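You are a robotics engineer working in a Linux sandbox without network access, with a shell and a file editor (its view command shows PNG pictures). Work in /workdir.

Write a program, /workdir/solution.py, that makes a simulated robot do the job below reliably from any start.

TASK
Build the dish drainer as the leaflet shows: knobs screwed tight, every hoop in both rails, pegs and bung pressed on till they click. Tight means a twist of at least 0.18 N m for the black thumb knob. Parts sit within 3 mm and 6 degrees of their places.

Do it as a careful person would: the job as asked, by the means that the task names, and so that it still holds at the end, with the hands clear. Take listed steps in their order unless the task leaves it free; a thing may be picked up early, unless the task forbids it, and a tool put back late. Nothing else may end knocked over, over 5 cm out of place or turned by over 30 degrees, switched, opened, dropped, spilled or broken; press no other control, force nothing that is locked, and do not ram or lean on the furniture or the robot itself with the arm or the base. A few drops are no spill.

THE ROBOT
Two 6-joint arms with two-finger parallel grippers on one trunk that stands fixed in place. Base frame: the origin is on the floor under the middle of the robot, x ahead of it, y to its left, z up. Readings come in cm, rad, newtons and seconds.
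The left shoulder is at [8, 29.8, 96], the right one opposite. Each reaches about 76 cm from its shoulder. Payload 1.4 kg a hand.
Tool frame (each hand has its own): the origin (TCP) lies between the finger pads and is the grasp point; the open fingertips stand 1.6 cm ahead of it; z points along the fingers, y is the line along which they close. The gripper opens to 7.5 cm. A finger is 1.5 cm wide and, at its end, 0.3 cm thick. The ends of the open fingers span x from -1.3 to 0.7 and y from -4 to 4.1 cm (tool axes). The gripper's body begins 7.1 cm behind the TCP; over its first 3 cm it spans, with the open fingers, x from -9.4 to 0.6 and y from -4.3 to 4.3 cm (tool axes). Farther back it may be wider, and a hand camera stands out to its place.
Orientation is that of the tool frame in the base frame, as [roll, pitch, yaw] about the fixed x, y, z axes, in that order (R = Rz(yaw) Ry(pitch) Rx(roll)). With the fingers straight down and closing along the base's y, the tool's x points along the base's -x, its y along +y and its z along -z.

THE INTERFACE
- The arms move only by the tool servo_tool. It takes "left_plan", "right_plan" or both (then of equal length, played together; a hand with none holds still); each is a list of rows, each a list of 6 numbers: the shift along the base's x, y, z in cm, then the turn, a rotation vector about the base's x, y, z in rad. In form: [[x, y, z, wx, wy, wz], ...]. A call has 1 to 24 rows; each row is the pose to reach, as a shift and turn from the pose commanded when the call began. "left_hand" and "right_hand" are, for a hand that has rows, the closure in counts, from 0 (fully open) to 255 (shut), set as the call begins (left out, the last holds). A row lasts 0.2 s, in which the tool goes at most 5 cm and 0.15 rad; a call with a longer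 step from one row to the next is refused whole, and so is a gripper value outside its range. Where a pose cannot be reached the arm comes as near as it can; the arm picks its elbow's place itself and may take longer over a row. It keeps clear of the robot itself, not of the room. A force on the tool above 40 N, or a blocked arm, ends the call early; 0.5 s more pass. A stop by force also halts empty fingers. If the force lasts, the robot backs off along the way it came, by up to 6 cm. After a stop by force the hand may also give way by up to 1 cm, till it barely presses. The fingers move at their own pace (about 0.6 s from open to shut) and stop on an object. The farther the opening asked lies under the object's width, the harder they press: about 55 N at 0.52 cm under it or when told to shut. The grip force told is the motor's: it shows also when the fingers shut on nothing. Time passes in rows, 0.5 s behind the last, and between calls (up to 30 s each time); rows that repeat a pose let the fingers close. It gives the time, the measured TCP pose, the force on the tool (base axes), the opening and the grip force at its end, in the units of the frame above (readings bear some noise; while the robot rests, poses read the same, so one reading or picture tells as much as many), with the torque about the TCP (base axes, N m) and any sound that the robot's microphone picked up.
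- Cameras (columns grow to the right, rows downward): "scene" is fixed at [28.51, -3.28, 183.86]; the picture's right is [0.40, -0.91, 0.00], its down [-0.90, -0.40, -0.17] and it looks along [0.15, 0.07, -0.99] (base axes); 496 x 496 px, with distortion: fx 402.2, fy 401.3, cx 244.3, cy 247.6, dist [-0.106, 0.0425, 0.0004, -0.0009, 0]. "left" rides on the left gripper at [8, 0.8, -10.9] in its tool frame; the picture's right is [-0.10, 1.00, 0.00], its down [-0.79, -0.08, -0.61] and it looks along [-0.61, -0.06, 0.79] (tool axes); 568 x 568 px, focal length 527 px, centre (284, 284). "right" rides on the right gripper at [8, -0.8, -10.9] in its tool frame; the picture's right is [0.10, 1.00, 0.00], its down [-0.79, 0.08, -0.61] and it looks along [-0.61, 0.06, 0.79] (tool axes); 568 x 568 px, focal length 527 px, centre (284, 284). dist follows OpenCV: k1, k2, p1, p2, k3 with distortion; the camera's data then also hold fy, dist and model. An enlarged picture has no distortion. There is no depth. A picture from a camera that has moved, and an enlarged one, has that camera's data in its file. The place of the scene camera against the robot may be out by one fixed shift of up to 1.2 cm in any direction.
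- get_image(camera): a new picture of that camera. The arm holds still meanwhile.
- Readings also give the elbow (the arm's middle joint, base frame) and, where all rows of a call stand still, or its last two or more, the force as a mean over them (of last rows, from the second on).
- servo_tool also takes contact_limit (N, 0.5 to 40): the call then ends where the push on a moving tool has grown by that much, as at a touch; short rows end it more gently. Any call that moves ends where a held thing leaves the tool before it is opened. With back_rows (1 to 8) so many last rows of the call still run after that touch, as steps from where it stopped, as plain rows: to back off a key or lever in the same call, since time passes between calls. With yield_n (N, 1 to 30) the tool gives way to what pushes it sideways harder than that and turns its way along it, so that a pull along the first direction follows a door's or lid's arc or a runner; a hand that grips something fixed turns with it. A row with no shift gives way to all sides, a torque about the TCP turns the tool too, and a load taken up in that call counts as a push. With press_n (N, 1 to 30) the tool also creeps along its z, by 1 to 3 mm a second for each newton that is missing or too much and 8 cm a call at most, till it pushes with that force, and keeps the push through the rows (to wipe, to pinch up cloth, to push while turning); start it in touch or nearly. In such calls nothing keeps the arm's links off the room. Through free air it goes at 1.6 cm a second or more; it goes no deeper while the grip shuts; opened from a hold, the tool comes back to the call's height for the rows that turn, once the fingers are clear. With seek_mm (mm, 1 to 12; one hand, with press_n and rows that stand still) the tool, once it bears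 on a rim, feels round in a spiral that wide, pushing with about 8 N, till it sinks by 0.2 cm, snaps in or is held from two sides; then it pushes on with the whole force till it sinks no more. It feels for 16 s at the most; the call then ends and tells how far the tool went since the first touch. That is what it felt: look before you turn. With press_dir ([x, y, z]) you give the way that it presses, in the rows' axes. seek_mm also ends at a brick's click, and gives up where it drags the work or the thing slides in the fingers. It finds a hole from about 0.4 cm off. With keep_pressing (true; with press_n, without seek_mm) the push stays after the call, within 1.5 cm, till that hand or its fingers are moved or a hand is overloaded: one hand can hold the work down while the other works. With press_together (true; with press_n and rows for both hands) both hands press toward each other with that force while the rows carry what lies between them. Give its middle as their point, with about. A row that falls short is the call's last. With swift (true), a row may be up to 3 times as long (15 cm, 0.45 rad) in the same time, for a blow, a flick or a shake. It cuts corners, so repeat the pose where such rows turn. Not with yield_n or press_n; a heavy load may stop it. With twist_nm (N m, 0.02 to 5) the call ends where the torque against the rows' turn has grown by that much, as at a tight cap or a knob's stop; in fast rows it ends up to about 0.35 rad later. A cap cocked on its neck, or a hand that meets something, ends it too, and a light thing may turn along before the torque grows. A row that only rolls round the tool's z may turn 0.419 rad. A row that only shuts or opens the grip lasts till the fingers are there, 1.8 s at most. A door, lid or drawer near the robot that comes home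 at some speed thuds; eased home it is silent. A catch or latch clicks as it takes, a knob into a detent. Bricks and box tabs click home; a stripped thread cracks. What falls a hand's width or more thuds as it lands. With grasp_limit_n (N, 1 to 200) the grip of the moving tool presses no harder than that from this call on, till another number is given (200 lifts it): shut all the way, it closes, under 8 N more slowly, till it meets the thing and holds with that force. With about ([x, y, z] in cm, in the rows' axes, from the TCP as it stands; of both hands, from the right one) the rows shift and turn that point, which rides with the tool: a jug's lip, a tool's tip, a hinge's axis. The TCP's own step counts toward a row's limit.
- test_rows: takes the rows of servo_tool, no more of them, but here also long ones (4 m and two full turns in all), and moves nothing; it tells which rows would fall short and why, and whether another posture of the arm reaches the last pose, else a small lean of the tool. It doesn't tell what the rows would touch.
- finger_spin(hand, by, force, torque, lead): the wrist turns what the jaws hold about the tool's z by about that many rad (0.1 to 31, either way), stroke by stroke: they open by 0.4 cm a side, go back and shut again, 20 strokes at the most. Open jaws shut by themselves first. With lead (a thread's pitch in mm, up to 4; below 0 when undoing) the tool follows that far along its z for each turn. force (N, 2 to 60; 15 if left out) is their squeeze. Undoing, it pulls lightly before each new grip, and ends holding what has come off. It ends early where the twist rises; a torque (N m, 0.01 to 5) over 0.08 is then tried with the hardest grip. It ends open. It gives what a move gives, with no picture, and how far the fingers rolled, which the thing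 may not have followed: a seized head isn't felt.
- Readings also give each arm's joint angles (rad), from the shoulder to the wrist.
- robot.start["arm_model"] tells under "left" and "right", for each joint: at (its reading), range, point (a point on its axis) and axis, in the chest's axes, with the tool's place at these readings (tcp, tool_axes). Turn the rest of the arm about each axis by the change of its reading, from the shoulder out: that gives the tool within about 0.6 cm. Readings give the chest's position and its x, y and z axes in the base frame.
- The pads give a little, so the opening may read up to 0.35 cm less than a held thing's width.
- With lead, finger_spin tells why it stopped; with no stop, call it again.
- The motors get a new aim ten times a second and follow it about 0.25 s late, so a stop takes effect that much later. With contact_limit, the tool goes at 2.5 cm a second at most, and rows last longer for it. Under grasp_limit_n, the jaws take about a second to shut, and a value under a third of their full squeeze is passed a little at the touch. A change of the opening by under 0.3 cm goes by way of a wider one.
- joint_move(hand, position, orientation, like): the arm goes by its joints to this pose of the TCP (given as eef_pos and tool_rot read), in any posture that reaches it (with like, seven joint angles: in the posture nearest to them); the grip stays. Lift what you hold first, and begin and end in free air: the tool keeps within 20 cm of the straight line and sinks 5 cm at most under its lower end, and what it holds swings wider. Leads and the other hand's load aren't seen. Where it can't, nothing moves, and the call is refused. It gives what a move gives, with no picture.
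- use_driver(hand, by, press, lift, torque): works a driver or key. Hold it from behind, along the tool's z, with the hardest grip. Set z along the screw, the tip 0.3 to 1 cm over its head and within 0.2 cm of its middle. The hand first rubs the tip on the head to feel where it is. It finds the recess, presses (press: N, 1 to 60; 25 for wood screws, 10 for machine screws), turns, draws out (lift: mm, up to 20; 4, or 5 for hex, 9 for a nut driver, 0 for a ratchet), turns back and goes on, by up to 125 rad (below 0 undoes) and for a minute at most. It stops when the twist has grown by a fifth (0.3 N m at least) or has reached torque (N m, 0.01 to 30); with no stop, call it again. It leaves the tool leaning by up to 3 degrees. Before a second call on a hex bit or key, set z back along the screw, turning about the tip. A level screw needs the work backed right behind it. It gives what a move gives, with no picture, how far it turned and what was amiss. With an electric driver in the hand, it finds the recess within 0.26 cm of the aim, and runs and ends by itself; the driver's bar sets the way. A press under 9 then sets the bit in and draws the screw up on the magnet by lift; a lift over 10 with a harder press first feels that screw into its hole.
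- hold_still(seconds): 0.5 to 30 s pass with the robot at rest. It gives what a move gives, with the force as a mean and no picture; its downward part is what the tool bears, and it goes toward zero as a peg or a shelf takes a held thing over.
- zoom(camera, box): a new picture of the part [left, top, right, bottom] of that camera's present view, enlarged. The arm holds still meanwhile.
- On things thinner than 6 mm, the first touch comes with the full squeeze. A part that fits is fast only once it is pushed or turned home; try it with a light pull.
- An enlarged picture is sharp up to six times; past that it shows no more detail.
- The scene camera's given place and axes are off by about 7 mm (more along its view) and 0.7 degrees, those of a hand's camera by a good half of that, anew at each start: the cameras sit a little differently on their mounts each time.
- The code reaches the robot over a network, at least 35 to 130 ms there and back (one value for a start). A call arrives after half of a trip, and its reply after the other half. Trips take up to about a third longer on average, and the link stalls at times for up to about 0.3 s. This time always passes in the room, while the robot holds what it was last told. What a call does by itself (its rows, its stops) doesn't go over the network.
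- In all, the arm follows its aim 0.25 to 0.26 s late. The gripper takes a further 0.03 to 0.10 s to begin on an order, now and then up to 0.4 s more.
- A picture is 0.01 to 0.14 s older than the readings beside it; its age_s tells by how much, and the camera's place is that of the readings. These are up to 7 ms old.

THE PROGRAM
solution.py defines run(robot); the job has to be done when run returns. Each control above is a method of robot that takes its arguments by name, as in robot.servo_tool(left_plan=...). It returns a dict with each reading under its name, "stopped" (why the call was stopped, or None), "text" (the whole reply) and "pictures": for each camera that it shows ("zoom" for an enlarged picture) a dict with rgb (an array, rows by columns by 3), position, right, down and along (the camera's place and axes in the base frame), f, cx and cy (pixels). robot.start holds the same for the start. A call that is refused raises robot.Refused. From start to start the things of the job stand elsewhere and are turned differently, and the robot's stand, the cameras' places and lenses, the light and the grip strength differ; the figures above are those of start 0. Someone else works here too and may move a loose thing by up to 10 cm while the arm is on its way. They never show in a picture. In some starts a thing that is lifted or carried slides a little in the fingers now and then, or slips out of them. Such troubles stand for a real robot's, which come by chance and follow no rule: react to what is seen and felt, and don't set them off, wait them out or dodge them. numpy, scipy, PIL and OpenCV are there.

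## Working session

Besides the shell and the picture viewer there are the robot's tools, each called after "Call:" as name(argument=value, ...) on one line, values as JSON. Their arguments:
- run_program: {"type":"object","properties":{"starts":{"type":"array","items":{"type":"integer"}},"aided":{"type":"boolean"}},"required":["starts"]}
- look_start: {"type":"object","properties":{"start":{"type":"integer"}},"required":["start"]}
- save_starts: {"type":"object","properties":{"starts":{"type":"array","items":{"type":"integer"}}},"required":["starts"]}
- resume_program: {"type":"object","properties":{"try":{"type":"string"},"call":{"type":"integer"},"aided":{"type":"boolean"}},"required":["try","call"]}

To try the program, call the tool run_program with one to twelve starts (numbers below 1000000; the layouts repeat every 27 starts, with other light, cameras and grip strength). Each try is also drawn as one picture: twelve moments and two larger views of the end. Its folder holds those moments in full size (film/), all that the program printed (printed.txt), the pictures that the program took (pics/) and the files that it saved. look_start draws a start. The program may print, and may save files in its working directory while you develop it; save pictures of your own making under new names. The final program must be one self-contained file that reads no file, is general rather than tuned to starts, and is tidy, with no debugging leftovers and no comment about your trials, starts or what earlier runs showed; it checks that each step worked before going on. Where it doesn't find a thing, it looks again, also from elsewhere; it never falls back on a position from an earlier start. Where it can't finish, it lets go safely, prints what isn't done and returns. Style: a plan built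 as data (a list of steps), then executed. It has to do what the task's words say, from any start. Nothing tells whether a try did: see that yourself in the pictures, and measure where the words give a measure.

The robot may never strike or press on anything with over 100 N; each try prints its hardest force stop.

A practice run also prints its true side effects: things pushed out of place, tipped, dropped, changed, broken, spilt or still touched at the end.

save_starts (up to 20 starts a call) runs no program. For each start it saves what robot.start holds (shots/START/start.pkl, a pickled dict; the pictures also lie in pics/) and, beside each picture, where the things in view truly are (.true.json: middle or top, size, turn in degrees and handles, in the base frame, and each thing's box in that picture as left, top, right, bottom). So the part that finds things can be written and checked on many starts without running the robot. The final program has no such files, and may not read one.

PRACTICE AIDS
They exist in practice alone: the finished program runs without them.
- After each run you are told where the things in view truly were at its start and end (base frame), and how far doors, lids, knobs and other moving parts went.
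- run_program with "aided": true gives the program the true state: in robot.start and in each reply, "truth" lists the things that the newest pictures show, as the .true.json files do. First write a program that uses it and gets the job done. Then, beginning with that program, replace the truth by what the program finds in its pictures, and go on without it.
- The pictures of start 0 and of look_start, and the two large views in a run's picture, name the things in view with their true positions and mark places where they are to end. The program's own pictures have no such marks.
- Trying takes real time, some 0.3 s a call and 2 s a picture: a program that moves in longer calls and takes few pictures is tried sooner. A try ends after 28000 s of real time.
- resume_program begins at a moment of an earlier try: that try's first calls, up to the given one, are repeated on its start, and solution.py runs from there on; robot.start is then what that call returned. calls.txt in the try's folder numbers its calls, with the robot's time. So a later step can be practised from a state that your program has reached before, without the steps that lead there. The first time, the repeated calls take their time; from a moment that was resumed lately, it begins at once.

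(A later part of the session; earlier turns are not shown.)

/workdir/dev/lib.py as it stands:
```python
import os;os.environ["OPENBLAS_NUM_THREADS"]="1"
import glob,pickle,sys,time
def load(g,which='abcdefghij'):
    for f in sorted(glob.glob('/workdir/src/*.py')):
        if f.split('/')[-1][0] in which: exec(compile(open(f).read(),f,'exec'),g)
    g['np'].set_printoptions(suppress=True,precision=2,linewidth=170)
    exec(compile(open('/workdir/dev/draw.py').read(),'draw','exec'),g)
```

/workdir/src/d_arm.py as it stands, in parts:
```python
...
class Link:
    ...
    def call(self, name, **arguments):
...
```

Call:
run_program(starts=[0,1,2,4,5,6,7,8,10,11,13,16], aided=true)

```text
start 0: the program ran to its end; ended at 1590 s after 793 calls; force stops 0; side effects: drainer hoop0 is still touched; picture: runs/024_start0/film.png
truly, at the start (base frame, cm): drainer base middle [57.0, 11.0, 76.5], turned -90.0 degrees; beech rail middle [31.1, 25.7, 75.0], turned 91.0 degrees; beech rail middle [41.0, 13.6, 75.7], turned 106.0 degrees; wire hoop middle [39.8, 42.0, 80.2], turned -90.0 degrees; wire hoop middle [44.4, 42.0, 80.2], turned -90.0 degrees; wire hoop middle [49.0, 42.0, 80.2], turned -90.0 degrees; wire hoop middle [53.6, 42.0, 80.2], turned -90.0 degrees; wire hoop middle [58.2, 42.0, 80.2], turned -90.0 degrees; wire hoop middle [62.8, 42.0, 80.2], turned -90.0 degrees; cutlery cup middle [60.5, -24.4, 78.7], turned -116.0 degrees; cutlery divider middle [48.7, -37.4, 78.9], turned 144.0 degrees; black thumb knob middle [44.8, -13.2, 75.6], turned -120.0 degrees; black thumb knob middle [34.0, -15.4, 75.6], turned 89.0 degrees; black thumb knob middle [56.9, -31.3, 75.0], turned -179.0 degrees; black thumb knob middle [38.8, -19.2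, 75.6], turned 41.0 degrees; glass peg middle [33.9, -24.7, 79.4], turned 9.0 degrees
truly, at the end (base frame, cm): drainer base middle [41.6, 11.4, 76.5], turned -93.0 degrees; beech rail middle [36.8, 17.2, 76.3], turned 87.0 degrees; beech rail middle [46.8, 16.7, 76.3], turned 87.0 degrees; wire hoop middle [41.8, 9.3, 86.5], turned -176.0 degrees; wire hoop middle [44.4, 41.9, 80.2], turned -90.0 degrees; wire hoop middle [49.0, 42.0, 80.2], turned -90.0 degrees; wire hoop middle [53.6, 42.0, 80.2], turned -90.0 degrees; wire hoop middle [58.2, 42.0, 80.2], turned -90.0 degrees; wire hoop middle [62.8, 42.0, 80.2], turned -90.0 degrees; cutlery cup middle [60.5, -24.4, 78.7], turned -116.0 degrees; cutlery divider middle [48.7, -37.4, 78.9], turned 144.0 degrees; black thumb knob middle [37.4, 28.6, 78.2], turned -147.0 degrees; black thumb knob middle [47.3, 28.2, 78.2], turned -120.0 degrees; black thumb knob middle [36.3, 5.7, 78.2], turned -74.0 degrees; black thumb knob middle [46.3, 5.2, 78.2], turned 96.0 degrees; glass peg middle [33.9, -24.7, 79.4], turned 9.0 degrees
mount hoop 1: the hoop does not go in
mount hoop 1: there is no place for the hoop
mount hoop 1: there is no place for the hoop
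mount hoop 1: there is no place for the hoop
mount hoop 1: there is no place for the hoop
take the hands away: there is no place for the hoop
take the hands away: there is no place for the hoop
take the hands away: there is no place for the hoop
take the hands away: there is no place for the hoop
take the hands away: there is no place for the hoop
Not done: mount hoop 1, mount hoop 2, mount hoop 3, mount hoop 4, mount hoop 5, mount hoop 6, mount cup 1, mount divider 1, mount peg 1, mount peg 2, mount peg 3
calls 793 pics 185 sim 1590.0 real 1993 cpu 142

start 1: the program ran to its end; ended at 419 s after 168 calls; force stops 0; side effects: none; picture: runs/024_start1/film.png
truly, at the start (base frame, cm): drainer base middle [57.0, 11.0, 76.5], turned -90.0 degrees; beech rail middle [36.5, 16.0, 75.7], turned -90.0 degrees; beech rail middle [42.5, 16.0, 75.7], turned -90.0 degrees; wire hoop middle [39.8, 42.0, 80.2], turned -90.0 degrees; wire hoop middle [44.4, 42.0, 80.2], turned -90.0 degrees; wire hoop middle [49.0, 42.0, 80.2], turned -90.0 degrees; wire hoop middle [53.6, 42.0, 80.2], turned -90.0 degrees; wire hoop middle [58.2, 42.0, 80.2], turned -90.0 degrees; wire hoop middle [62.8, 42.0, 80.2], turned -90.0 degrees; cutlery cup middle [50.2, -28.5, 78.7], turned 69.0 degrees; cutlery divider middle [40.1, -17.3, 79.6], turned -80.0 degrees; black thumb knob middle [44.0, 0.1, 75.6], turned 155.0 degrees; black thumb knob middle [43.2, -26.5, 75.6], turned -113.0 degrees; black thumb knob middle [40.8, -32.4, 74.9], turned -110.0 degrees; black thumb knob middle [39.2, -8.9, 75.6], turned 57.0 degrees; glass peg middle [33.5, -24.4, 79.4], turned -169.0 degrees
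truly, at the end (base frame, cm): drainer base middle [57.0, 11.0, 76.5], turned -90.0 degrees; beech rail middle [36.5, 16.0, 75.7], turned -90.0 degrees; beech rail middle [42.5, 16.0, 75.7], turned -90.0 degrees; wire hoop middle [39.8, 42.0, 80.2], turned -90.0 degrees; wire hoop middle [44.4, 42.0, 80.2], turned -90.0 degrees; wire hoop middle [49.0, 42.0, 80.2], turned -90.0 degrees; wire hoop middle [53.6, 42.0, 80.2], turned -90.0 degrees; wire hoop middle [58.2, 42.0, 80.2], turned -90.0 degrees; wire hoop middle [62.8, 42.0, 80.2], turned -90.0 degrees; cutlery cup middle [50.2, -28.5, 78.7], turned 69.0 degrees; cutlery divider middle [40.1, -17.3, 79.6], turned -80.0 degrees; black thumb knob middle [44.0, 0.1, 75.6], turned 155.0 degrees; black thumb knob middle [43.2, -26.5, 75.6], turned -113.0 degrees; black thumb knob middle [40.8, -32.4, 74.9], turned -110.0 degrees; black thumb knob middle [39.2, -8.9, 75.6], turned 57.0 degrees; glass peg middle [33.5, -24.4, 79.4], turned -169.0 degrees
find the parts: the right arm was stopped: out of reach
find the parts: the left arm was stopped: out of reach
find the parts: the left arm was stopped: out of reach
find the parts: the left arm was stopped: out of reach
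find the parts: the left arm was stopped: out of reach
take the hands away: the left arm was stopped: out of reach
take the hands away: the left arm was stopped: out of reach
Not done: find the parts, bring the base within reach, mount rail 1, mount rail 2, mount knob 1, mount knob 2, mount knob 3, mount knob 4, mount bung 1, mount hoop 1, mount hoop 2, mount hoop 3, mount hoop 4, mount hoop 5, mount hoop 6, mount cup 1, mount divider 1, mount peg 1, mount peg 2, mount peg 3
calls 168 pics 61 sim 419.4 real 590 cpu 90

start 2: the program ran to its end; ended at 1788 s after 882 calls; force stops 0; side effects: none; picture: runs/024_start2/film.png
truly, at the start (base frame, cm): drainer base middle [60.9, 3.4, 76.5], turned -90.0 degrees; beech rail middle [37.4, 12.8, 75.7], turned -96.0 degrees; beech rail middle [46.4, 8.4, 75.7], turned -90.0 degrees; wire hoop middle [43.7, 34.4, 80.2], turned -90.0 degrees; wire hoop middle [48.3, 34.4, 80.2], turned -90.0 degrees; wire hoop middle [52.9, 34.4, 80.2], turned -90.0 degrees; wire hoop middle [57.5, 34.4, 80.2], turned -90.0 degrees; wire hoop middle [62.1, 34.4, 80.2], turned -90.0 degrees; wire hoop middle [66.7, 34.4, 80.2], turned -90.0 degrees; cutlery cup middle [74.4, -25.9, 78.5], turned -151.0 degrees; cutlery divider middle [61.3, -28.5, 79.6], turned 41.0 degrees; black thumb knob middle [48.0, -15.6, 75.6], turned -17.0 degrees; black thumb knob middle [43.2, -18.2, 75.6], turned 16.0 degrees; black thumb knob middle [37.6, -11.5, 75.6], turned -84.0 degrees; black thumb knob middle [54.9, -19.8, 75.6], turned -169.0 degrees; glass peg middle [38.5, -31.6, 79.4], turned -57.0 degrees
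truly, at the end (base frame, cm): drainer base middle [45.5, -6.4, 76.5], turned -97.0 degrees; beech rail middle [41.2, -0.4, 76.3], turned -97.0 degrees; beech rail middle [51.1, -1.5, 76.3], turned -97.0 degrees; wire hoop middle [43.7, 34.4, 80.2], turned -90.0 degrees; wire hoop middle [48.3, 34.4, 80.2], turned -90.0 degrees; wire hoop middle [52.9, 34.4, 80.2], turned -90.0 degrees; wire hoop middle [57.5, 34.4, 80.2], turned -90.0 degrees; wire hoop middle [62.1, 34.4, 80.2], turned -90.0 degrees; wire hoop middle [66.7, 34.4, 80.2], turned -90.0 degrees; cutlery cup middle [74.4, -25.9, 78.5], turned -151.0 degrees; cutlery divider middle [61.3, -28.5, 79.6], turned 41.0 degrees; black thumb knob middle [55.2, -34.8, 75.6], turned -120.0 degrees; black thumb knob middle [42.6, -28.9, 75.6], turned 179.0 degrees; black thumb knob middle [42.6, 11.0, 78.2], turned 59.0 degrees; black thumb knob middle [52.5, 9.8, 78.2], turned 20.0 degrees; glass peg middle [38.5, -31.6, 79.4], turned -57.0 degrees
bring the base within reach: the rail has moved
mount knob 1: the left arm was stopped: out of reach
mount knob 1: the left arm was stopped: out of reach
mount knob 2: the knob does not go in
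mount knob 2: the left arm was stopped: out of reach
mount knob 2: the left arm was stopped: out of reach
mount knob 3: the knob does not go in
mount knob 3: the right arm was stopped: out of reach
mount knob 3: the knob does not go in
mount knob 3: the knob does not go in
mount knob 3: the knob does not go in
Not done: mount knob 3, mount knob 4, mount bung 1, mount hoop 1, mount hoop 2, mount hoop 3, mount hoop 4, mount hoop 5, mount hoop 6, mount cup 1, mount divider 1, mount peg 1, mount peg 2, mount peg 3
calls 882 pics 213 sim 1788.3 real 1986 cpu 151

start 4: the program ran to its end; ended at 426 s after 169 calls; force stops 0; side effects: none; picture: runs/024_start4/film.png
truly, at the start (base frame, cm): drainer base middle [52.2, 6.2, 76.5], turned -90.0 degrees; beech rail middle [28.9, 15.3, 75.7], turned -79.0 degrees; beech rail middle [37.7, 11.2, 75.7], turned -90.0 degrees; wire hoop middle [35.2, 37.2, 80.2], turned -90.0 degrees; wire hoop middle [39.8, 37.2, 80.2], turned -90.0 degrees; wire hoop middle [44.4, 37.2, 80.2], turned -90.0 degrees; wire hoop middle [49.0, 37.2, 80.2], turned -90.0 degrees; wire hoop middle [53.6, 37.2, 80.2], turned -90.0 degrees; wire hoop middle [58.2, 37.1, 80.2], turned -90.0 degrees; cutlery cup middle [63.9, -21.9, 78.7], turned -98.0 degrees; cutlery divider middle [53.8, -19.1, 79.6], turned 138.0 degrees; black thumb knob middle [34.6, -8.1, 75.6], turned -124.0 degrees; black thumb knob middle [25.6, -21.5, 75.3], turned 84.0 degrees; black thumb knob middle [28.8, -26.9, 75.6], turned -152.0 degrees; black thumb knob middle [28.1, -32.5, 75.6], turned -44.0 degrees; glass peg middle [47.5, -44.0, 78.7], turned 148.0 degrees
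truly, at the end (base frame, cm): drainer base middle [52.2, 6.2, 76.5], turned -90.0 degrees; beech rail middle [28.9, 15.3, 75.7], turned -79.0 degrees; beech rail middle [44.3, 19.9, 77.5], turned -69.0 degrees; wire hoop middle [35.2, 37.2, 80.2], turned -90.0 degrees; wire hoop middle [39.7, 37.3, 80.2], turned -90.0 degrees; wire hoop middle [44.4, 37.2, 80.2], turned -90.0 degrees; wire hoop middle [49.0, 37.2, 80.2], turned -90.0 degrees; wire hoop middle [53.6, 37.2, 80.2], turned -90.0 degrees; wire hoop middle [58.2, 37.1, 80.2], turned -90.0 degrees; cutlery cup middle [63.9, -21.9, 78.7], turned -98.0 degrees; cutlery divider middle [53.8, -19.1, 79.6], turned 138.0 degrees; black thumb knob middle [34.6, -8.1, 75.6], turned -124.0 degrees; black thumb knob middle [25.6, -21.5, 75.3], turned 84.0 degrees; black thumb knob middle [28.8, -26.9, 75.6], turned -152.0 degrees; glass peg middle [47.5, -44.0, 78.7], turned 148.0 degrees; glass peg middle [41.3, -38.1, 78.7], turned 13.0 degrees
bring the base within reach: the left arm was stopped: stopped in row 13 (left hand): the held thing left the tool; the commanded pose is now the measured one
bring the base within reach: the rail cannot be gripped where it lies
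bring the base within reach: the rail cannot be gripped where it lies
bring the base within reach: the rail cannot be gripped where it lies
bring the base within reach: the rail cannot be gripped where it lies
Not done: bring the base within reach, mount rail 1, mount rail 2, mount knob 1, mount knob 2, mount knob 3, mount knob 4, mount bung 1, mount hoop 1, mount hoop 2, mount hoop 3, mount hoop 4, mount hoop 5, mount hoop 6, mount cup 1, mount divider 1, mount peg 1, mount peg 2, mount peg 3
calls 169 pics 55 sim 426.0 real 647 cpu 103

start 5: the program ran to its end; ended at 2128 s after 1035 calls; force stops 0; side effects: drainer hoop0 is still touched; picture: runs/024_start5/film.png
truly, at the start (base frame, cm): drainer base middle [52.0, 1.0, 76.5], turned -90.0 degrees; beech rail middle [31.1, 10.8, 75.7], turned 95.0 degrees; beech rail middle [37.5, 6.0, 75.7], turned -90.0 degrees; wire hoop middle [34.8, 32.0, 80.2], turned -90.0 degrees; wire hoop middle [39.4, 32.0, 80.2], turned -90.0 degrees; wire hoop middle [44.0, 32.0, 80.2], turned -90.0 degrees; wire hoop middle [48.6, 32.0, 80.2], turned -90.0 degrees; wire hoop middle [53.2, 32.0, 80.2], turned -90.0 degrees; wire hoop middle [57.8, 32.0, 80.2], turned -90.0 degrees; cutlery cup middle [58.8, -24.3, 78.7], turned 151.0 degrees; cutlery divider middle [56.7, -38.6, 79.6], turned -3.0 degrees; black thumb knob middle [33.8, -10.4, 75.6], turned -73.0 degrees; black thumb knob middle [54.6, -32.5, 75.6], turned -16.0 degrees; black thumb knob middle [72.3, -26.8, 74.9], turned 46.0 degrees; black thumb knob middle [25.9, -31.1, 74.9], turned 100.0 degrees; glass peg middle [29.4, -20.3, 79.4], turned 140.0 degrees
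truly, at the end (base frame, cm): drainer base middle [40.6, -0.5, 76.5], turned -95.0 degrees; beech rail middle [46.0, 4.6, 76.3], turned 85.0 degrees; beech rail middle [36.1, 5.5, 76.3], turned -95.0 degrees; wire hoop middle [39.3, -2.1, 86.2], turned 180.0 degrees; wire hoop middle [39.4, 32.0, 80.2], turned -90.0 degrees; wire hoop middle [44.0, 32.0, 80.2], turned -90.0 degrees; wire hoop middle [48.6, 32.0, 80.2], turned -90.0 degrees; wire hoop middle [53.2, 32.0, 80.2], turned -90.0 degrees; wire hoop middle [57.8, 32.0, 80.2], turned -90.0 degrees; cutlery cup middle [36.3, -30.7, 78.7], turned 135.0 degrees; cutlery divider middle [56.7, -38.6, 79.6], turned -3.0 degrees; black thumb knob middle [45.0, -6.9, 78.2], turned 29.0 degrees; black thumb knob middle [35.0, -6.0, 78.2], turned 17.0 degrees; black thumb knob middle [47.1, 16.0, 78.2], turned -130.0 degrees; glass peg middle [53.2, -19.0, 79.4], turned -155.0 degrees; glass peg middle [69.3, -30.7, 75.1], turned 83.0 degrees
mount knob 1: the knob stands too high
mount knob 1: the left arm was stopped: out of reach
mount knob 1: the fingers missed the knob
mount knob 3: the knob does not go in
mount knob 3: the knob does not go in
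mount knob 3: the knob does not go in
mount knob 3: the knob does not go in
mount hoop 1: the hoop does not go in
mount hoop 1: there is no place for the hoop
mount hoop 1: there is no place for the hoop
mount hoop 1: there is no place for the hoop
mount hoop 1: there is no place for the hoop
take the hands away: there is no place for the hoop
take the hands away: there is no place for the hoop
take the hands away: there is no place for the hoop
take the hands away: there is no place for the hoop
take the hands away: there is no place for the hoop
Not done: mount hoop 1, mount hoop 2, mount hoop 3, mount hoop 4, mount hoop 5, mount hoop 6, mount cup 1, mount divider 1, mount peg 1, mount peg 2, mount peg 3
calls 1035 pics 247 sim 2127.4 real 2344 cpu 157

start 6: the program ran to its end; ended at 700 s after 285 calls; force stops 0; side effects: drainer divider on the floor; picture: runs/024_start6/film.png
truly, at the start (base frame, cm): drainer base middle [52.0, -4.0, 76.5], turned -90.0 degrees; beech rail middle [27.3, 7.8, 75.6], turned 85.0 degrees; beech rail middle [37.5, 1.0, 75.7], turned -90.0 degrees; wire hoop middle [34.8, 27.0, 80.2], turned -90.0 degrees; wire hoop middle [39.4, 27.0, 80.2], turned -90.0 degrees; wire hoop middle [44.0, 27.0, 80.2], turned -90.0 degrees; wire hoop middle [48.6, 27.0, 80.2], turned -90.0 degrees; wire hoop middle [53.2, 27.0, 80.2], turned -90.0 degrees; wire hoop middle [57.8, 27.0, 80.2], turned -90.0 degrees; cutlery cup middle [55.4, -53.1, 78.0], turned 51.0 degrees; cutlery divider middle [29.9, -13.8, 79.6], turned -60.0 degrees; black thumb knob middle [39.4, -40.1, 75.6], turned -90.0 degrees; black thumb knob middle [61.0, -38.4, 75.6], turned -158.0 degrees; black thumb knob middle [33.9, -36.4, 75.6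], turned -44.0 degrees; black thumb knob middle [25.9, -22.5, 74.9], turned 33.0 degrees; glass peg middle [55.6, -38.9, 79.4], turned -8.0 degrees
truly, at the end (base frame, cm): drainer base middle [44.8, -6.6, 76.5], turned -90.0 degrees; beech rail middle [27.2, 7.8, 75.6], turned 85.0 degrees; beech rail middle [42.2, 41.3, 75.0], turned -1.0 degrees; wire hoop middle [34.8, 27.0, 80.2], turned -90.0 degrees; wire hoop middle [39.4, 27.0, 80.2], turned -90.0 degrees; wire hoop middle [44.0, 27.0, 80.2], turned -90.0 degrees; wire hoop middle [48.6, 27.0, 80.2], turned -90.0 degrees; wire hoop middle [53.2, 27.0, 80.2], turned -90.0 degrees; wire hoop middle [57.8, 27.0, 80.2], turned -90.0 degrees; cutlery cup middle [55.4, -53.1, 78.0], turned 51.0 degrees; cutlery divider middle [49.2, -27.6, 1.9], turned -159.0 degrees; black thumb knob middle [39.4, -40.1, 75.6], turned -90.0 degrees; black thumb knob middle [61.0, -38.4, 75.6], turned -158.0 degrees; black thumb knob middle [33.9, -36.4, 75.6], turned -44.0 degrees; black thumb knob middle [25.9, -22.5, 74.9], turned 33.0 degrees; glass peg middle [55.6, -38.9, 79.4], turned -8.0 degrees
find the parts: the left arm was stopped: out of reach
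bring the base within reach: the right arm was stopped: out of reach
bring the base within reach: the left arm was stopped: out of reach
bring the base within reach: the left arm was stopped: out of reach
bring the base within reach: the left arm was stopped: out of reach
bring the base within reach: the left arm was stopped: out of reach
take the hands away: the left arm was stopped: out of reach
take the hands away: the left arm was stopped: out of reach
take the hands away: the left arm was stopped: out of reach
take the hands away: the left arm was stopped: out of reach
take the hands away: the left arm was stopped: out of reach
Not done: bring the base within reach, mount rail 1, mount rail 2, mount knob 1, mount knob 2, mount knob 3, mount knob 4, mount bung 1, mount hoop 1, mount hoop 2, mount hoop 3, mount hoop 4, mount hoop 5, mount hoop 6, mount cup 1, mount divider 1, mount peg 1, mount peg 2, mount peg 3
calls 285 pics 93 sim 699.7 real 948 cpu 150

start 7: the program ran to its end; ended at 1614 s after 837 calls; force stops 0; side effects: none; picture: runs/024_start7/film.png
truly, at the start (base frame, cm): drainer base middle [54.4, 5.0, 76.5], turned -89.0 degrees; beech rail middle [31.5, 11.0, 75.7], turned -90.0 degrees; beech rail middle [37.5, 11.0, 75.7], turned -90.0 degrees; wire hoop middle [34.8, 37.0, 80.2], turned -90.0 degrees; wire hoop middle [39.4, 37.0, 80.2], turned -90.0 degrees; wire hoop middle [44.0, 37.0, 80.2], turned -90.0 degrees; wire hoop middle [48.6, 37.0, 80.2], turned -90.0 degrees; wire hoop middle [53.2, 37.0, 80.2], turned -90.0 degrees; wire hoop middle [57.8, 37.0, 80.2], turned -90.0 degrees; cutlery cup middle [65.4, -28.3, 78.5], turned -180.0 degrees; cutlery divider middle [44.4, -32.5, 79.6], turned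 126.0 degrees; black thumb knob middle [26.5, 10.9, 74.9], turned -53.0 degrees; black thumb knob middle [31.0, -39.8, 74.9], turned -158.0 degrees; black thumb knob middle [39.0, -21.5, 75.6], turned -16.0 degrees; black thumb knob middle [26.0, -22.8, 74.9], turned -48.0 degrees; glass peg middle [37.3, -40.2, 78.7], turned -64.0 degrees
truly, at the end (base frame, cm): drainer base middle [44.0, -2.1, 76.5], turned -89.0 degrees; beech rail middle [38.9, 3.4, 76.3], turned -89.0 degrees; beech rail middle [48.9, 3.5, 76.3], turned -89.0 degrees; wire hoop middle [34.8, 37.0, 80.2], turned -90.0 degrees; wire hoop middle [39.4, 37.0, 80.2], turned -90.0 degrees; wire hoop middle [44.0, 37.0, 80.2], turned -90.0 degrees; wire hoop middle [48.6, 37.0, 80.2], turned -90.0 degrees; wire hoop middle [53.2, 37.0, 80.2], turned -90.0 degrees; wire hoop middle [57.8, 37.0, 80.2], turned -90.0 degrees; cutlery cup middle [65.4, -28.3, 78.5], turned -180.0 degrees; cutlery divider middle [44.4, -32.5, 79.6], turned 126.0 degrees; black thumb knob middle [48.8, 15.0, 78.2], turned 10.0 degrees; black thumb knob middle [49.0, -8.0, 78.2], turned 93.0 degrees; black thumb knob middle [39.0, -8.2, 78.3], turned 75.0 degrees; black thumb knob middle [38.8, 14.8, 78.2], turned -43.0 degrees; glass peg middle [37.3, -40.2, 78.7], turned -64.0 degrees
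mount knob 3: the right arm was stopped: out of reach
mount knob 4: the right arm was stopped: out of reach
mount knob 4: the knob is not on its stud
mount knob 4: the right arm was stopped: out of reach
mount knob 4: the knob is not on its stud
mount knob 4: the knob is not on its stud
Not done: mount knob 4, mount bung 1, mount hoop 1, mount hoop 2, mount hoop 3, mount hoop 4, mount hoop 5, mount hoop 6, mount cup 1, mount divider 1, mount peg 1, mount peg 2, mount peg 3
calls 837 pics 187 sim 1613.6 real 1963 cpu 129

start 8: the program ran to its end; ended at 1313 s after 626 calls; force stops 0; side effects: none; picture: runs/024_start8/film.png
truly, at the start (base frame, cm): drainer base middle [57.1, 3.0, 76.5], turned -89.0 degrees; beech rail middle [36.5, 7.7, 75.7], turned -89.0 degrees; beech rail middle [42.5, 7.8, 75.7], turned -89.0 degrees; wire hoop middle [39.4, 33.8, 80.2], turned -89.0 degrees; wire hoop middle [44.0, 33.8, 80.2], turned -89.0 degrees; wire hoop middle [48.6, 33.9, 80.2], turned -89.0 degrees; wire hoop middle [53.2, 34.0, 80.2], turned -89.0 degrees; wire hoop middle [57.8, 34.0, 80.2], turned -89.0 degrees; wire hoop middle [62.4, 34.1, 80.2], turned -89.0 degrees; cutlery cup middle [37.7, -31.0, 78.7], turned -15.0 degrees; cutlery divider middle [54.8, -22.9, 79.6], turned -73.0 degrees; black thumb knob middle [32.3, -24.2, 75.2], turned 105.0 degrees; black thumb knob middle [43.4, -46.9, 74.9], turned 90.0 degrees; black thumb knob middle [31.3, -9.8, 74.9], turned -12.0 degrees; black thumb knob middle [56.7, -30.5, 75.6], turned 30.0 degrees; glass peg middle [36.0, -14.2, 79.4], turned 13.0 degrees
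truly, at the end (base frame, cm): drainer base middle [39.4, 0.6, 76.5], turned -90.0 degrees; beech rail middle [44.5, 6.0, 76.3], turned -90.0 degrees; beech rail middle [34.4, 6.1, 76.3], turned -90.0 degrees; wire hoop middle [39.4, 33.8, 80.2], turned -89.0 degrees; wire hoop middle [44.0, 33.8, 80.2], turned -89.0 degrees; wire hoop middle [48.6, 33.9, 80.2], turned -89.0 degrees; wire hoop middle [53.2, 34.0, 80.2], turned -89.0 degrees; wire hoop middle [57.8, 34.0, 80.2], turned -89.0 degrees; wire hoop middle [62.4, 34.1, 80.2], turned -89.0 degrees; cutlery cup middle [37.6, -31.0, 78.7], turned -15.0 degrees; cutlery divider middle [54.8, -22.9, 79.6], turned -73.0 degrees; black thumb knob middle [44.5, 17.5, 78.2], turned -116.0 degrees; black thumb knob middle [43.4, -46.9, 74.9], turned 90.0 degrees; black thumb knob middle [39.6, 23.7, 75.6], turned 113.0 degrees; black thumb knob middle [56.6, -30.5, 75.6], turned 30.0 degrees; glass peg middle [44.7, -32.0, 79.4], turned -9.0 degrees
mount knob 2: the knob does not go in
mount knob 2: the knob does not go in
mount knob 2: the knob does not go in
mount knob 2: the knob does not go in
mount knob 2: the knob does not go in
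Not done: mount knob 2, mount knob 3, mount knob 4, mount bung 1, mount hoop 1, mount hoop 2, mount hoop 3, mount hoop 4, mount hoop 5, mount hoop 6, mount cup 1, mount divider 1, mount peg 1, mount peg 2, mount peg 3
calls 626 pics 159 sim 1312.7 real 1579 cpu 126

start 10: the program ran to its end; ended at 813 s after 370 calls; force stops 0; side effects: none; picture: runs/024_start10/film.png
truly, at the start (base frame, cm): drainer base middle [52.0, 11.0, 76.5], turned -90.0 degrees; beech rail middle [31.5, 16.0, 75.7], turned -90.0 degrees; beech rail middle [37.5, 16.0, 75.7], turned -90.0 degrees; wire hoop middle [34.8, 42.0, 80.2], turned -90.0 degrees; wire hoop middle [39.4, 42.0, 80.2], turned -90.0 degrees; wire hoop middle [44.0, 42.0, 80.2], turned -90.0 degrees; wire hoop middle [48.6, 42.0, 80.2], turned -90.0 degrees; wire hoop middle [53.2, 42.0, 80.2], turned -90.0 degrees; wire hoop middle [57.8, 42.0, 80.2], turned -90.0 degrees; cutlery cup middle [33.7, -10.3, 78.7], turned -16.0 degrees; cutlery divider middle [48.0, -14.4, 79.6], turned -13.0 degrees; black thumb knob middle [27.0, 24.5, 75.2], turned -157.0 degrees; black thumb knob middle [48.1, -20.4, 75.6], turned -72.0 degrees; black thumb knob middle [26.1, -13.4, 74.9], turned -98.0 degrees; black thumb knob middle [28.9, -17.7, 75.6], turned -177.0 degrees; glass peg middle [41.8, -16.2, 79.4], turned 94.0 degrees
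truly, at the end (base frame, cm): drainer base middle [41.8, 11.7, 76.5], turned -92.0 degrees; beech rail middle [36.9, 17.3, 76.3], turned -92.0 degrees; beech rail middle [46.9, 17.0, 76.3], turned -92.0 degrees; wire hoop middle [34.8, 42.0, 80.2], turned -90.0 degrees; wire hoop middle [39.4, 42.0, 80.2], turned -90.0 degrees; wire hoop middle [44.0, 42.0, 80.2], turned -90.0 degrees; wire hoop middle [48.6, 42.0, 80.2], turned -90.0 degrees; wire hoop middle [53.2, 42.0, 80.2], turned -90.0 degrees; wire hoop middle [57.8, 42.0, 80.2], turned -90.0 degrees; cutlery cup middle [40.9, -25.5, 78.7], turned -47.0 degrees; cutlery divider middle [48.0, -14.4, 79.6], turned -13.0 degrees; black thumb knob middle [42.5, 27.2, 76.6], turned 94.0 degrees; black thumb knob middle [48.1, -20.4, 75.6], turned -72.0 degrees; black thumb knob middle [26.1, -13.4, 74.9], turned -98.0 degrees; black thumb knob middle [28.9, -17.7, 75.6], turned -177.0 degrees; glass peg middle [41.8, -16.2, 79.4], turned 94.0 degrees
mount knob 1: the left arm was stopped: out of reach
mount knob 1: the knob has moved
mount knob 1: the knob has moved
mount knob 1: the knob is not seen in the fingers
mount knob 1: the knob is not seen in the fingers
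take the hands away: the knob is not seen in the fingers
take the hands away: the knob is not seen in the fingers
take the hands away: the knob is not seen in the fingers
take the hands away: the knob is not seen in the fingers
Not done: mount knob 1, mount knob 2, mount knob 3, mount knob 4, mount bung 1, mount hoop 1, mount hoop 2, mount hoop 3, mount hoop 4, mount hoop 5, mount hoop 6, mount cup 1, mount divider 1, mount peg 1, mount peg 2, mount peg 3
calls 370 pics 105 sim 813.4 real 987 cpu 126

start 11: the program ran to its end; ended at 584 s after 236 calls; force stops 0; side effects: none; picture: runs/024_start11/film.png
truly, at the start (base frame, cm): drainer base middle [52.0, 6.0, 76.5], turned -90.0 degrees; beech rail middle [31.5, 11.0, 75.7], turned -90.0 degrees; beech rail middle [37.5, 11.0, 75.7], turned -90.0 degrees; wire hoop middle [34.8, 37.0, 80.2], turned -90.0 degrees; wire hoop middle [39.4, 37.0, 80.2], turned -90.0 degrees; wire hoop middle [44.0, 37.0, 80.2], turned -90.0 degrees; wire hoop middle [48.6, 37.0, 80.2], turned -90.0 degrees; wire hoop middle [53.2, 37.0, 80.2], turned -90.0 degrees; wire hoop middle [57.8, 37.0, 80.2], turned -90.0 degrees; cutlery cup middle [50.1, -41.8, 78.0], turned 39.0 degrees; cutlery divider middle [48.7, -23.1, 79.6], turned -105.0 degrees; black thumb knob middle [41.4, -28.8, 75.6], turned -76.0 degrees; black thumb knob middle [35.4, -30.2, 75.6], turned 100.0 degrees; black thumb knob middle [36.3, -39.8, 74.9], turned -61.0 degrees; black thumb knob middle [26.9, 1.2, 75.2], turned -83.0 degrees; glass peg middle [32.7, -15.5, 79.4], turned -120.0 degrees
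truly, at the end (base frame, cm): drainer base middle [52.0, 6.0, 76.5], turned -90.0 degrees; beech rail middle [41.6, 56.5, 75.0], turned 0.0 degrees; beech rail middle [41.6, 50.6, 75.0], turned 0.0 degrees; wire hoop middle [34.8, 37.0, 80.2], turned -90.0 degrees; wire hoop middle [39.4, 37.0, 80.2], turned -90.0 degrees; wire hoop middle [44.0, 37.0, 80.2], turned -90.0 degrees; wire hoop middle [48.6, 37.0, 80.2], turned -90.0 degrees; wire hoop middle [53.2, 37.0, 80.2], turned -90.0 degrees; wire hoop middle [57.8, 37.0, 80.2], turned -90.0 degrees; cutlery cup middle [50.1, -41.8, 78.0], turned 39.0 degrees; cutlery divider middle [42.4, -37.6, 78.9], turned -135.0 degrees; black thumb knob middle [41.4, -28.8, 75.6], turned -76.0 degrees; black thumb knob middle [35.4, -30.2, 75.6], turned 100.0 degrees; black thumb knob middle [36.3, -39.8, 74.9], turned -61.0 degrees; black thumb knob middle [26.9, 1.2, 75.2], turned -83.0 degrees; glass peg middle [46.7, -27.2, 79.4], turned -155.0 degrees
bring the base within reach: the hoop cannot be gripped where it lies
bring the base within reach: the hoop cannot be gripped where it lies
bring the base within reach: the hoop cannot be gripped where it lies
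bring the base within reach: the hoop cannot be gripped where it lies
bring the base within reach: the hoop cannot be gripped where it lies
Not done: bring the base within reach, mount rail 1, mount rail 2, mount knob 1, mount knob 2, mount knob 3, mount knob 4, mount bung 1, mount hoop 1, mount hoop 2, mount hoop 3, mount hoop 4, mount hoop 5, mount hoop 6, mount cup 1, mount divider 1, mount peg 1, mount peg 2, mount peg 3
calls 236 pics 75 sim 583.5 real 787 cpu 128

start 13: the program ran to its end; ended at 1517 s after 709 calls; force stops 0; side effects: drainer hoop0 is still touched; picture: runs/024_start13/film.png
truly, at the start (base frame, cm): drainer base middle [56.1, 5.2, 76.5], turned -89.0 degrees; beech rail middle [35.5, 9.9, 75.7], turned -89.0 degrees; beech rail middle [41.5, 10.0, 75.7], turned -89.0 degrees; wire hoop middle [38.5, 35.9, 80.2], turned -89.0 degrees; wire hoop middle [43.1, 36.0, 80.2], turned -89.0 degrees; wire hoop middle [47.7, 36.0, 80.2], turned -89.0 degrees; wire hoop middle [52.3, 36.1, 80.2], turned -89.0 degrees; wire hoop middle [56.9, 36.2, 80.2], turned -89.0 degrees; wire hoop middle [61.5, 36.2, 80.2], turned -89.0 degrees; cutlery cup middle [63.8, -21.6, 78.7], turned -89.0 degrees; cutlery divider middle [54.8, -28.8, 79.6], turned 17.0 degrees; black thumb knob middle [30.7, -16.7, 74.9], turned -120.0 degrees; black thumb knob middle [51.6, -43.5, 74.9], turned -48.0 degrees; black thumb knob middle [30.9, -27.2, 75.3], turned -99.0 degrees; black thumb knob middle [45.6, -25.2, 75.6], turned -42.0 degrees; glass peg middle [65.3, -31.4, 79.4], turned 67.0 degrees
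truly, at the end (base frame, cm): drainer base middle [41.7, -1.0, 76.5], turned -94.0 degrees; beech rail middle [47.0, 4.2, 76.3], turned -94.0 degrees; beech rail middle [37.1, 4.9, 76.3], turned -94.0 degrees; wire hoop middle [41.7, -3.2, 86.6], turned 180.0 degrees; wire hoop middle [43.1, 36.0, 80.2], turned -89.0 degrees; wire hoop middle [47.7, 36.0, 80.2], turned -89.0 degrees; wire hoop middle [52.3, 36.1, 80.2], turned -89.0 degrees; wire hoop middle [56.9, 36.2, 80.2], turned -89.0 degrees; wire hoop middle [61.5, 36.2, 80.2], turned -89.0 degrees; cutlery cup middle [63.8, -21.6, 78.7], turned -89.0 degrees; cutlery divider middle [54.8, -28.8, 79.6], turned 17.0 degrees; black thumb knob middle [36.3, -6.6, 78.2], turned 59.0 degrees; black thumb knob middle [46.3, -7.3, 78.2], turned -38.0 degrees; black thumb knob middle [47.8, 15.7, 78.2], turned 12.0 degrees; glass peg middle [65.3, -31.4, 79.4], turned 67.0 degrees; glass peg middle [44.3, -33.2, 79.4], turned 8.0 degrees
mount hoop 1: the hoop does not go in
mount hoop 1: there is no place for the hoop
mount hoop 1: there is no place for the hoop
mount hoop 1: there is no place for the hoop
mount hoop 1: there is no place for the hoop
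take the hands away: there is no place for the hoop
take the hands away: there is no place for the hoop
take the hands away: there is no place for the hoop
take the hands away: there is no place for the hoop
take the hands away: there is no place for the hoop
Not done: mount hoop 1, mount hoop 2, mount hoop 3, mount hoop 4, mount hoop 5, mount hoop 6, mount cup 1, mount divider 1, mount peg 1, mount peg 2, mount peg 3
calls 709 pics 169 sim 1516.9 real 1867 cpu 137

start 16: the program ran to its end; ended at 1640 s after 768 calls; force stops 0; side effects: drainer hoop0 is still touched; picture: runs/024_start16/film.png
truly, at the start (base frame, cm): drainer base middle [52.1, -1.0, 76.5], turned -90.0 degrees; beech rail middle [31.6, 3.9, 75.7], turned -90.0 degrees; beech rail middle [37.6, 3.9, 75.7], turned -90.0 degrees; wire hoop middle [34.9, 29.9, 80.2], turned -90.0 degrees; wire hoop middle [39.5, 29.9, 80.2], turned -90.0 degrees; wire hoop middle [44.1, 30.0, 80.2], turned -90.0 degrees; wire hoop middle [48.7, 30.0, 80.2], turned -90.0 degrees; wire hoop middle [53.3, 30.0, 80.2], turned -90.0 degrees; wire hoop middle [57.9, 30.0, 80.2], turned -90.0 degrees; cutlery cup middle [49.6, -26.4, 78.7], turned -14.0 degrees; cutlery divider middle [43.7, -47.2, 75.9], turned 28.0 degrees; black thumb knob middle [26.5, -1.4, 74.9], turned 144.0 degrees; black thumb knob middle [26.4, -34.9, 75.3], turned 93.0 degrees; black thumb knob middle [29.5, -23.5, 75.6], turned -162.0 degrees; black thumb knob middle [28.8, -17.2, 75.6], turned -171.0 degrees; glass peg middle [33.9, -35.5, 79.4], turned -90.0 degrees
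truly, at the end (base frame, cm): drainer base middle [42.8, -3.8, 76.5], turned -90.0 degrees; beech rail middle [37.8, 1.8, 76.3], turned -90.0 degrees; beech rail middle [47.8, 1.7, 76.3], turned -90.0 degrees; wire hoop middle [42.1, -5.1, 86.5], turned -176.0 degrees; wire hoop middle [39.5, 29.9, 80.2], turned -90.0 degrees; wire hoop middle [44.1, 29.9, 80.2], turned -90.0 degrees; wire hoop middle [48.7, 29.9, 80.2], turned -90.0 degrees; wire hoop middle [53.2, 30.0, 80.2], turned -90.0 degrees; wire hoop middle [57.8, 30.0, 80.2], turned -90.0 degrees; cutlery cup middle [42.0, -31.7, 78.7], turned -16.0 degrees; cutlery divider middle [43.7, -47.2, 75.9], turned 28.0 degrees; black thumb knob middle [47.9, 13.2, 78.2], turned -33.0 degrees; black thumb knob middle [37.9, 13.2, 78.2], turned 172.0 degrees; black thumb knob middle [37.8, -9.8, 78.2], turned -94.0 degrees; black thumb knob middle [47.8, -9.8, 78.2], turned -39.0 degrees; glass peg middle [52.5, -33.3, 79.4], turned -83.0 degrees
mount hoop 1: the hoop does not go in
mount hoop 1: there is no place for the hoop
mount hoop 1: there is no place for the hoop
mount hoop 1: there is no place for the hoop
mount hoop 1: there is no place for the hoop
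take the hands away: there is no place for the hoop
take the hands away: there is no place for the hoop
take the hands away: there is no place for the hoop
take the hands away: there is no place for the hoop
take the hands away: there is no place for the hoop
Not done: mount hoop 1, mount hoop 2, mount hoop 3, mount hoop 4, mount hoop 5, mount hoop 6, mount cup 1, mount divider 1, mount peg 1, mount peg 2, mount peg 3
calls 768 pics 182 sim 1639.5 real 2002 cpu 140
```

```bash
cd /workdir
grep -h REPLY runs/024_*/log.txt | sed 's/^\[[^]]*\]//' | sed 's/[0-9.]\+/N/g' | cut -c1-330 | sort | uniq -c | sort -rn | head -30; cat dev/lg.sh dev/off.py dev/show.py dev/draw.py
```

```text
     25  REPLY servo_tool True ['stopped in row N (left hand): the torque grew by the amount asked; the commanded pose is now the measured one']
     16  REPLY servo_tool False ['left hand out of reach, approached as far as the arm can: row N (row N: the arm would meet the other arm; short by N cm and N rad)']
      9  REPLY servo_tool True ['stopped in row N (right hand): the torque grew by the amount asked; the commanded pose is now the measured one']
      4  REPLY servo_tool False ["left hand out of reach, approached as far as the arm can: row N (row N: the arm can't take that pose from this posture; short by N cm and N rad)"]
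      3  REPLY servo_tool False ["right hand out of reach, approached as far as the arm can: row N (row N: the arm can't take that pose from this posture; short by N cm and N rad)"]
      2  REPLY servo_tool True ['the right tool went since the first touch: [N, N, -N]', 'heard: snap', 'stopped in row N (right hand): it sank and bears again, or is held from two sides; the commanded pose is now the measured one']
      2  REPLY servo_tool False ['heard: thud']
      1  REPLY servo_tool True ['the right tool went since the first touch: [N, -N, -N]', 'heard: snap', 'stopped in row N (right hand): it sank and bears again, or is held from two sides; the commanded pose is now the measured one']
      1  REPLY servo_tool True ['the right tool went since the first touch: [-N, -N, -N]', 'heard: snap', 'stopped in row N (right hand): it sank and bears again, or is held from two sides; the commanded pose is now the measured one']
      1  REPLY servo_tool True ['the left tool went since the first touch: [N, N, -N]', 'stopped in row N (left hand): it sank and bears again, or is held from two sides; the commanded pose is now the measured one']
      1  REPLY servo_tool True ['stopped in row N (left hand): the held thing left the tool; the commanded pose is now the measured one']
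      1  REPLY servo_tool False ['the left forearm leant on something, up to N N']
      1  REPLY servo_tool False ['right hand out of reach, approached as far as the arm can: row N (row N: the arm would meet the other arm; short by N cm and N rad)']
      1  REPLY servo_tool False ['right hand out of reach, approached as far as the arm can: row N (row N: the arm would meet the other arm; short by N cm and N rad)', 'the right forearm leant on something, up to N N']
      1  REPLY servo_tool False ['right hand out of reach, approached as far as the arm can: row N (row N: joint N, N at its end (N is at the shoulder); short by N cm and N rad)']
      1  REPLY servo_tool False ['left hand out of reach, approached as far as the arm can: row N (row N: joint N at its end (N is at the shoulder); short by N cm and N rad)']
      1  REPLY servo_tool False ["left hand out of reach, approached as far as the arm can: row N (row N: the arm would meet the robot's body; short by N cm and N rad)"]
#!/bin/bash
# lg.sh run [from-call] : log without candidate fits
grep -v -E "fit#[0-9]+ (match|calibrate|<listcomp>|find_|refind)" /workdir/runs/$1/log.txt | awk -v a=${2:-0} -v b=${3:-99999} '{n=substr($1,2)+0; if(n>=a&&n<=b)print}' | tr -s ' ' | cut -c1-${4:-200}
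# offline: b=offline('012_start9',130)
import sys;sys.path.insert(0,'/workdir/dev')
from lib import *
load(globals())
import base64,pickle as _pk
_h=open('/workdir/dev/harness.py').read()
_D={}
exec(_h[_h.index('def _nm'):_h.index('def fit(')]);exec(_h[_h.index('_SH='):_h.index('def checkpoint')]);exec(_h[_h.index('def restore'):_h.index('_run=run')])
def offline(name,n):
    R=Run(name);rd=[m[3] for m in R.D['moves'] if m[0]<=n][-1]
    class Rob:
        start=rd
        class Refused(Exception): pass
    b=restore(globals().get('Builder',Handler),Rob(),base64.b64encode(open(f'{R.dir}/cp_{n}.pkl','rb').read()))
    return b,R
def plot(b,extra=(),path='/workdir/tmp/a.png'):
    im=np.full((420,780,3),255,np.uint8);px=lambda P:np.c_[390-P[:,1]*6,(85-P[:,0])*6].astype(np.int32)
    def poly(P,c,t=1): cv2.polylines(im,[cv2.convexHull(px(P))],True,c,t)
    poly(b.mat.points,(255,150,100))
    for s in b.furniture.values(): poly(s.points,(150,150,150))
    for t in b.things:
        for s in t.shape.solids: poly(apply(t.pose,s.points),(0,0,0))
    for P in extra: poly(P,(0,0,255))
    cv2.imwrite(path,im)
# show.py run cols size pic[:fit,fit] ...
exec(open('/workdir/dev/off.py').read())
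R=Run(sys.argv[1]);ims=[];n=int(sys.argv[3])
SH=dict(_SH,Assembly=Assembly([(BASE,np.eye(4))]+[(RAIL,s.seat) for s in PLAN[:2]]),MAT=MAT,LEAFLET=LEAFLET)
for a in sys.argv[4:]:
    p,*fs=a.replace(':',',').split(',');crop=p.endswith('c');p=p.rstrip('c')
    v=R.pic(int(p));it=[(SH[R.fits[int(k)]['shape']],R.fits[int(k)]['pose'],c) for k,c in zip(fs,[(255,0,0),(0,255,0),(255,0,255)])]
    ims.append(cv2.resize(overlay(v,it,text=a,scale=3 if crop else 1,crop=crop and n),(n,n),interpolation=cv2.INTER_AREA))
sheet(ims,int(sys.argv[2]))
def overlay(view,items,bodies=(),scale=1,crop=False,text=''):
    im=cv2.resize(np.clip(view.rgb,0,255).astype(np.uint8),None,fx=scale,fy=scale,interpolation=cv2.INTER_CUBIC);U=[]
    for shape,T,col in items:
        P,N,c=shape.visible_edges(T,view,bodies);u=(view.project(P)+.5)*scale-.5;U.append(u)
        for a in u: cv2.circle(im,tuple(int(round(x*16)) for x in a),12,col,-1,cv2.LINE_AA,4)
    U=np.vstack(U) if U else []
    if crop and len(U):
        c=(U.min(0)+U.max(0))/2;r=int(min((U.max(0)-U.min(0)).max()*.6+12,im.shape[0]/2));c=np.clip(c,r,im.shape[0]-r).astype(int)
        im=im[c[1]-r:c[1]+r,c[0]-r:c[0]+r]
    if crop: im=cv2.resize(im,(crop,crop),interpolation=cv2.INTER_AREA)
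    im=np.ascontiguousarray(im)
    if text: cv2.putText(im,text,(3,12),0,.42,(0,0,0),3);cv2.putText(im,text,(3,12),0,.42,(255,255,0),1)
    return im
def sheet(ims,cols,path='/workdir/tmp/a.png'):
    ims=list(ims)
    while len(ims)%cols: ims.append(ims[0]*0)
    cv2.imwrite(path,np.vstack([np.hstack(ims[i:i+cols]) for i in range(0,len(ims),cols)])[...,::-1])
class Run:
    balance=1.
    def __init__(s,name):
        s.dir=sorted(glob.glob(f'/workdir/runs/{name}'))[-1];s.D=pickle.load(open(s.dir+'/log.pkl','rb'))
        s.files=sorted([f for f in glob.glob(s.dir+'/pics/*.png') if not f.split('/')[-1].startswith('000_')],key=lambda f:int(f.split('/')[-1].split('_')[0]))
        s.views=s.D['views'];s.fits=s.D['fits']
    def view(s,k):
        v=s.views[k]
        return View(dict(v,rgb=cv2.imread(s.files[v['n']])[...,::-1]),v['camera'],[(Solid(p),T,m) for p,T,m in v['hidden']],v.get('balance',s.balance))
    def pic(s,n): return s.view(max(k for k,v in enumerate(s.views) if v['n']==n))
def six(v): return np.asarray(v)*[1,1,1,57.3,57.3,57.3]
```

```bash
cd /workdir && grep -E "out of reach, app|leant|thud" runs/024_*/log.txt | sed 's/runs.024_//; s/.log.txt//; s/REPLY servo_tool//; s/out of reach, approached as far as the arm can//' | cut -c1-220
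cat > dev/at.py <<'E'
# at.py run call... : both arms' poses at calls
import sys,pickle,numpy as np
np.set_printoptions(suppress=True,precision=2,linewidth=220)
D=pickle.load(open(f'/workdir/runs/{sys.argv[1]}/log.pkl','rb'))
for n in map(int,sys.argv[2:]):
    m=[m for m in D['moves'] if m[0]<=n][-1];r=m[3]
    for s in('left','right'): print(m[0],s[0],np.array(r[s+'_eef_pos']),np.array(r[s+'_tool_rot']),'q',np.delete(r[s+'_joint angles'],2),'elb',np.array(r[s+'_elbow']))
E
for a in "1 100" ; do :; done
```

```text
start1:[109 p38 291s]  False ['right hand : row 19 (row 19: the arm would meet the other arm; short by 1.5 cm and 0.035 rad)']
start1:[110 p38 292s]  False ['left hand : row 1 (row 1: the arm would meet the other arm; short by 0.6 cm and 0.0 rad)']
start1:[111 p38 293s]  False ['left hand : row 1 (row 1: the arm would meet the other arm; short by 0.3 cm and 0.0 rad)']
start1:[112 p38 294s]  False ['left hand : row 1 (row 1: the arm would meet the other arm; short by 0.5 cm and 0.0 rad)']
start1:[113 p38 294s]  False ['left hand : row 1 (row 1: the arm would meet the other arm; short by 0.5 cm and 0.0 rad)']
start1:[114 p38 295s]  False ['left hand : row 1 (row 1: the arm would meet the other arm; short by 0.5 cm and 0.0 rad)']
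start1:[115 p38 296s]  False ['left hand : row 1 (row 1: the arm would meet the other arm; short by 0.5 cm and 0.0 rad)']
start10:[287 p84 662s]  False ["left hand : row 15 (row 15: the arm would meet the robot's body; short by 0.3 cm and 0.087 rad)"]
start2:[474 p122 1013s]  False ["left hand : row 1 (row 1: the arm can't take that pose from this posture; short by 0.0 cm and 0.052 rad)"]
start2:[500 p127 1062s]  False ["left hand : row 1 (row 1: the arm can't take that pose from this posture; short by 0.0 cm and 0.07 rad)"]
start2:[583 p146 1217s]  False ['left hand : row 5 (row 5: joint 6 at its end (1 is at the shoulder); short by 0.6 cm and 0.017 rad)']
start2:[674 p163 1411s]  False ["left hand : row 1 (row 1: the arm can't take that pose from this posture; short by 0.0 cm and 0.052 rad)"]
start2:[742 p178 1535s]  False ['right hand : row 3 (row 3: joint 4, 6 at its end (1 is at the shoulder); short by 0.7 cm and 0.0 rad)']
start5:[392 p100 872s]  False ["left hand : row 1 (row 1: the arm can't take that pose from this posture; short by 0.0 cm and 0.052 rad)"]
start6:[115 p39 316s]  False ['left hand : row 20 (row 20: the arm would meet the other arm; short by 2.0 cm and 0.052 rad)']
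start6:[116 p39 318s]  False ['the left forearm leant on something, up to 4 N']
start6:[211 p71 541s]  False ['heard: thud']
start6:[212 p71 543s]  False ['heard: thud']
start6:[276 p92 693s]  False ['right hand : row 20 (row 20: the arm would meet the other arm; short by 1.9 cm and 0.035 rad)', 'the right forearm leant on something, up to 7 N']
start6:[277 p92 694s]  False ['left hand : row 1 (row 1: the arm would meet the other arm; short by 0.5 cm and 0.0 rad)']
start6:[278 p92 694s]  False ['left hand : row 1 (row 1: the arm would meet the other arm; short by 0.5 cm and 0.0 rad)']
start6:[279 p92 695s]  False ['left hand : row 1 (row 1: the arm would meet the other arm; short by 0.5 cm and 0.0 rad)']
start6:[280 p92 696s]  False ['left hand : row 1 (row 1: the arm would meet the other arm; short by 0.5 cm and 0.0 rad)']
start6:[281 p92 697s]  False ['left hand : row 1 (row 1: the arm would meet the other arm; short by 0.5 cm and 0.0 rad)']
start6:[282 p92 697s]  False ['left hand : row 1 (row 1: the arm would meet the other arm; short by 0.5 cm and 0.0 rad)']
start6:[283 p92 698s]  False ['left hand : row 1 (row 1: the arm would meet the other arm; short by 0.5 cm and 0.0 rad)']
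start6:[284 p92 699s]  False ['left hand : row 1 (row 1: the arm would meet the other arm; short by 0.5 cm and 0.0 rad)']
start6:[285 p92 700s]  False ['left hand : row 1 (row 1: the arm would meet the other arm; short by 0.5 cm and 0.0 rad)']
start7:[674 p151 1316s]  False ["right hand : row 1 (row 1: the arm can't take that pose from this posture; short by 0.0 cm and 0.07 rad)"]
start7:[727 p163 1404s]  False ["right hand : row 1 (row 1: the arm can't take that pose from this posture; short by 0.0 cm and 0.052 rad)"]
start7:[772 p173 1487s]  False ["right hand : row 1 (row 1: the arm can't take that pose from this posture; short by 0.0 cm and 0.052 rad)"]
```

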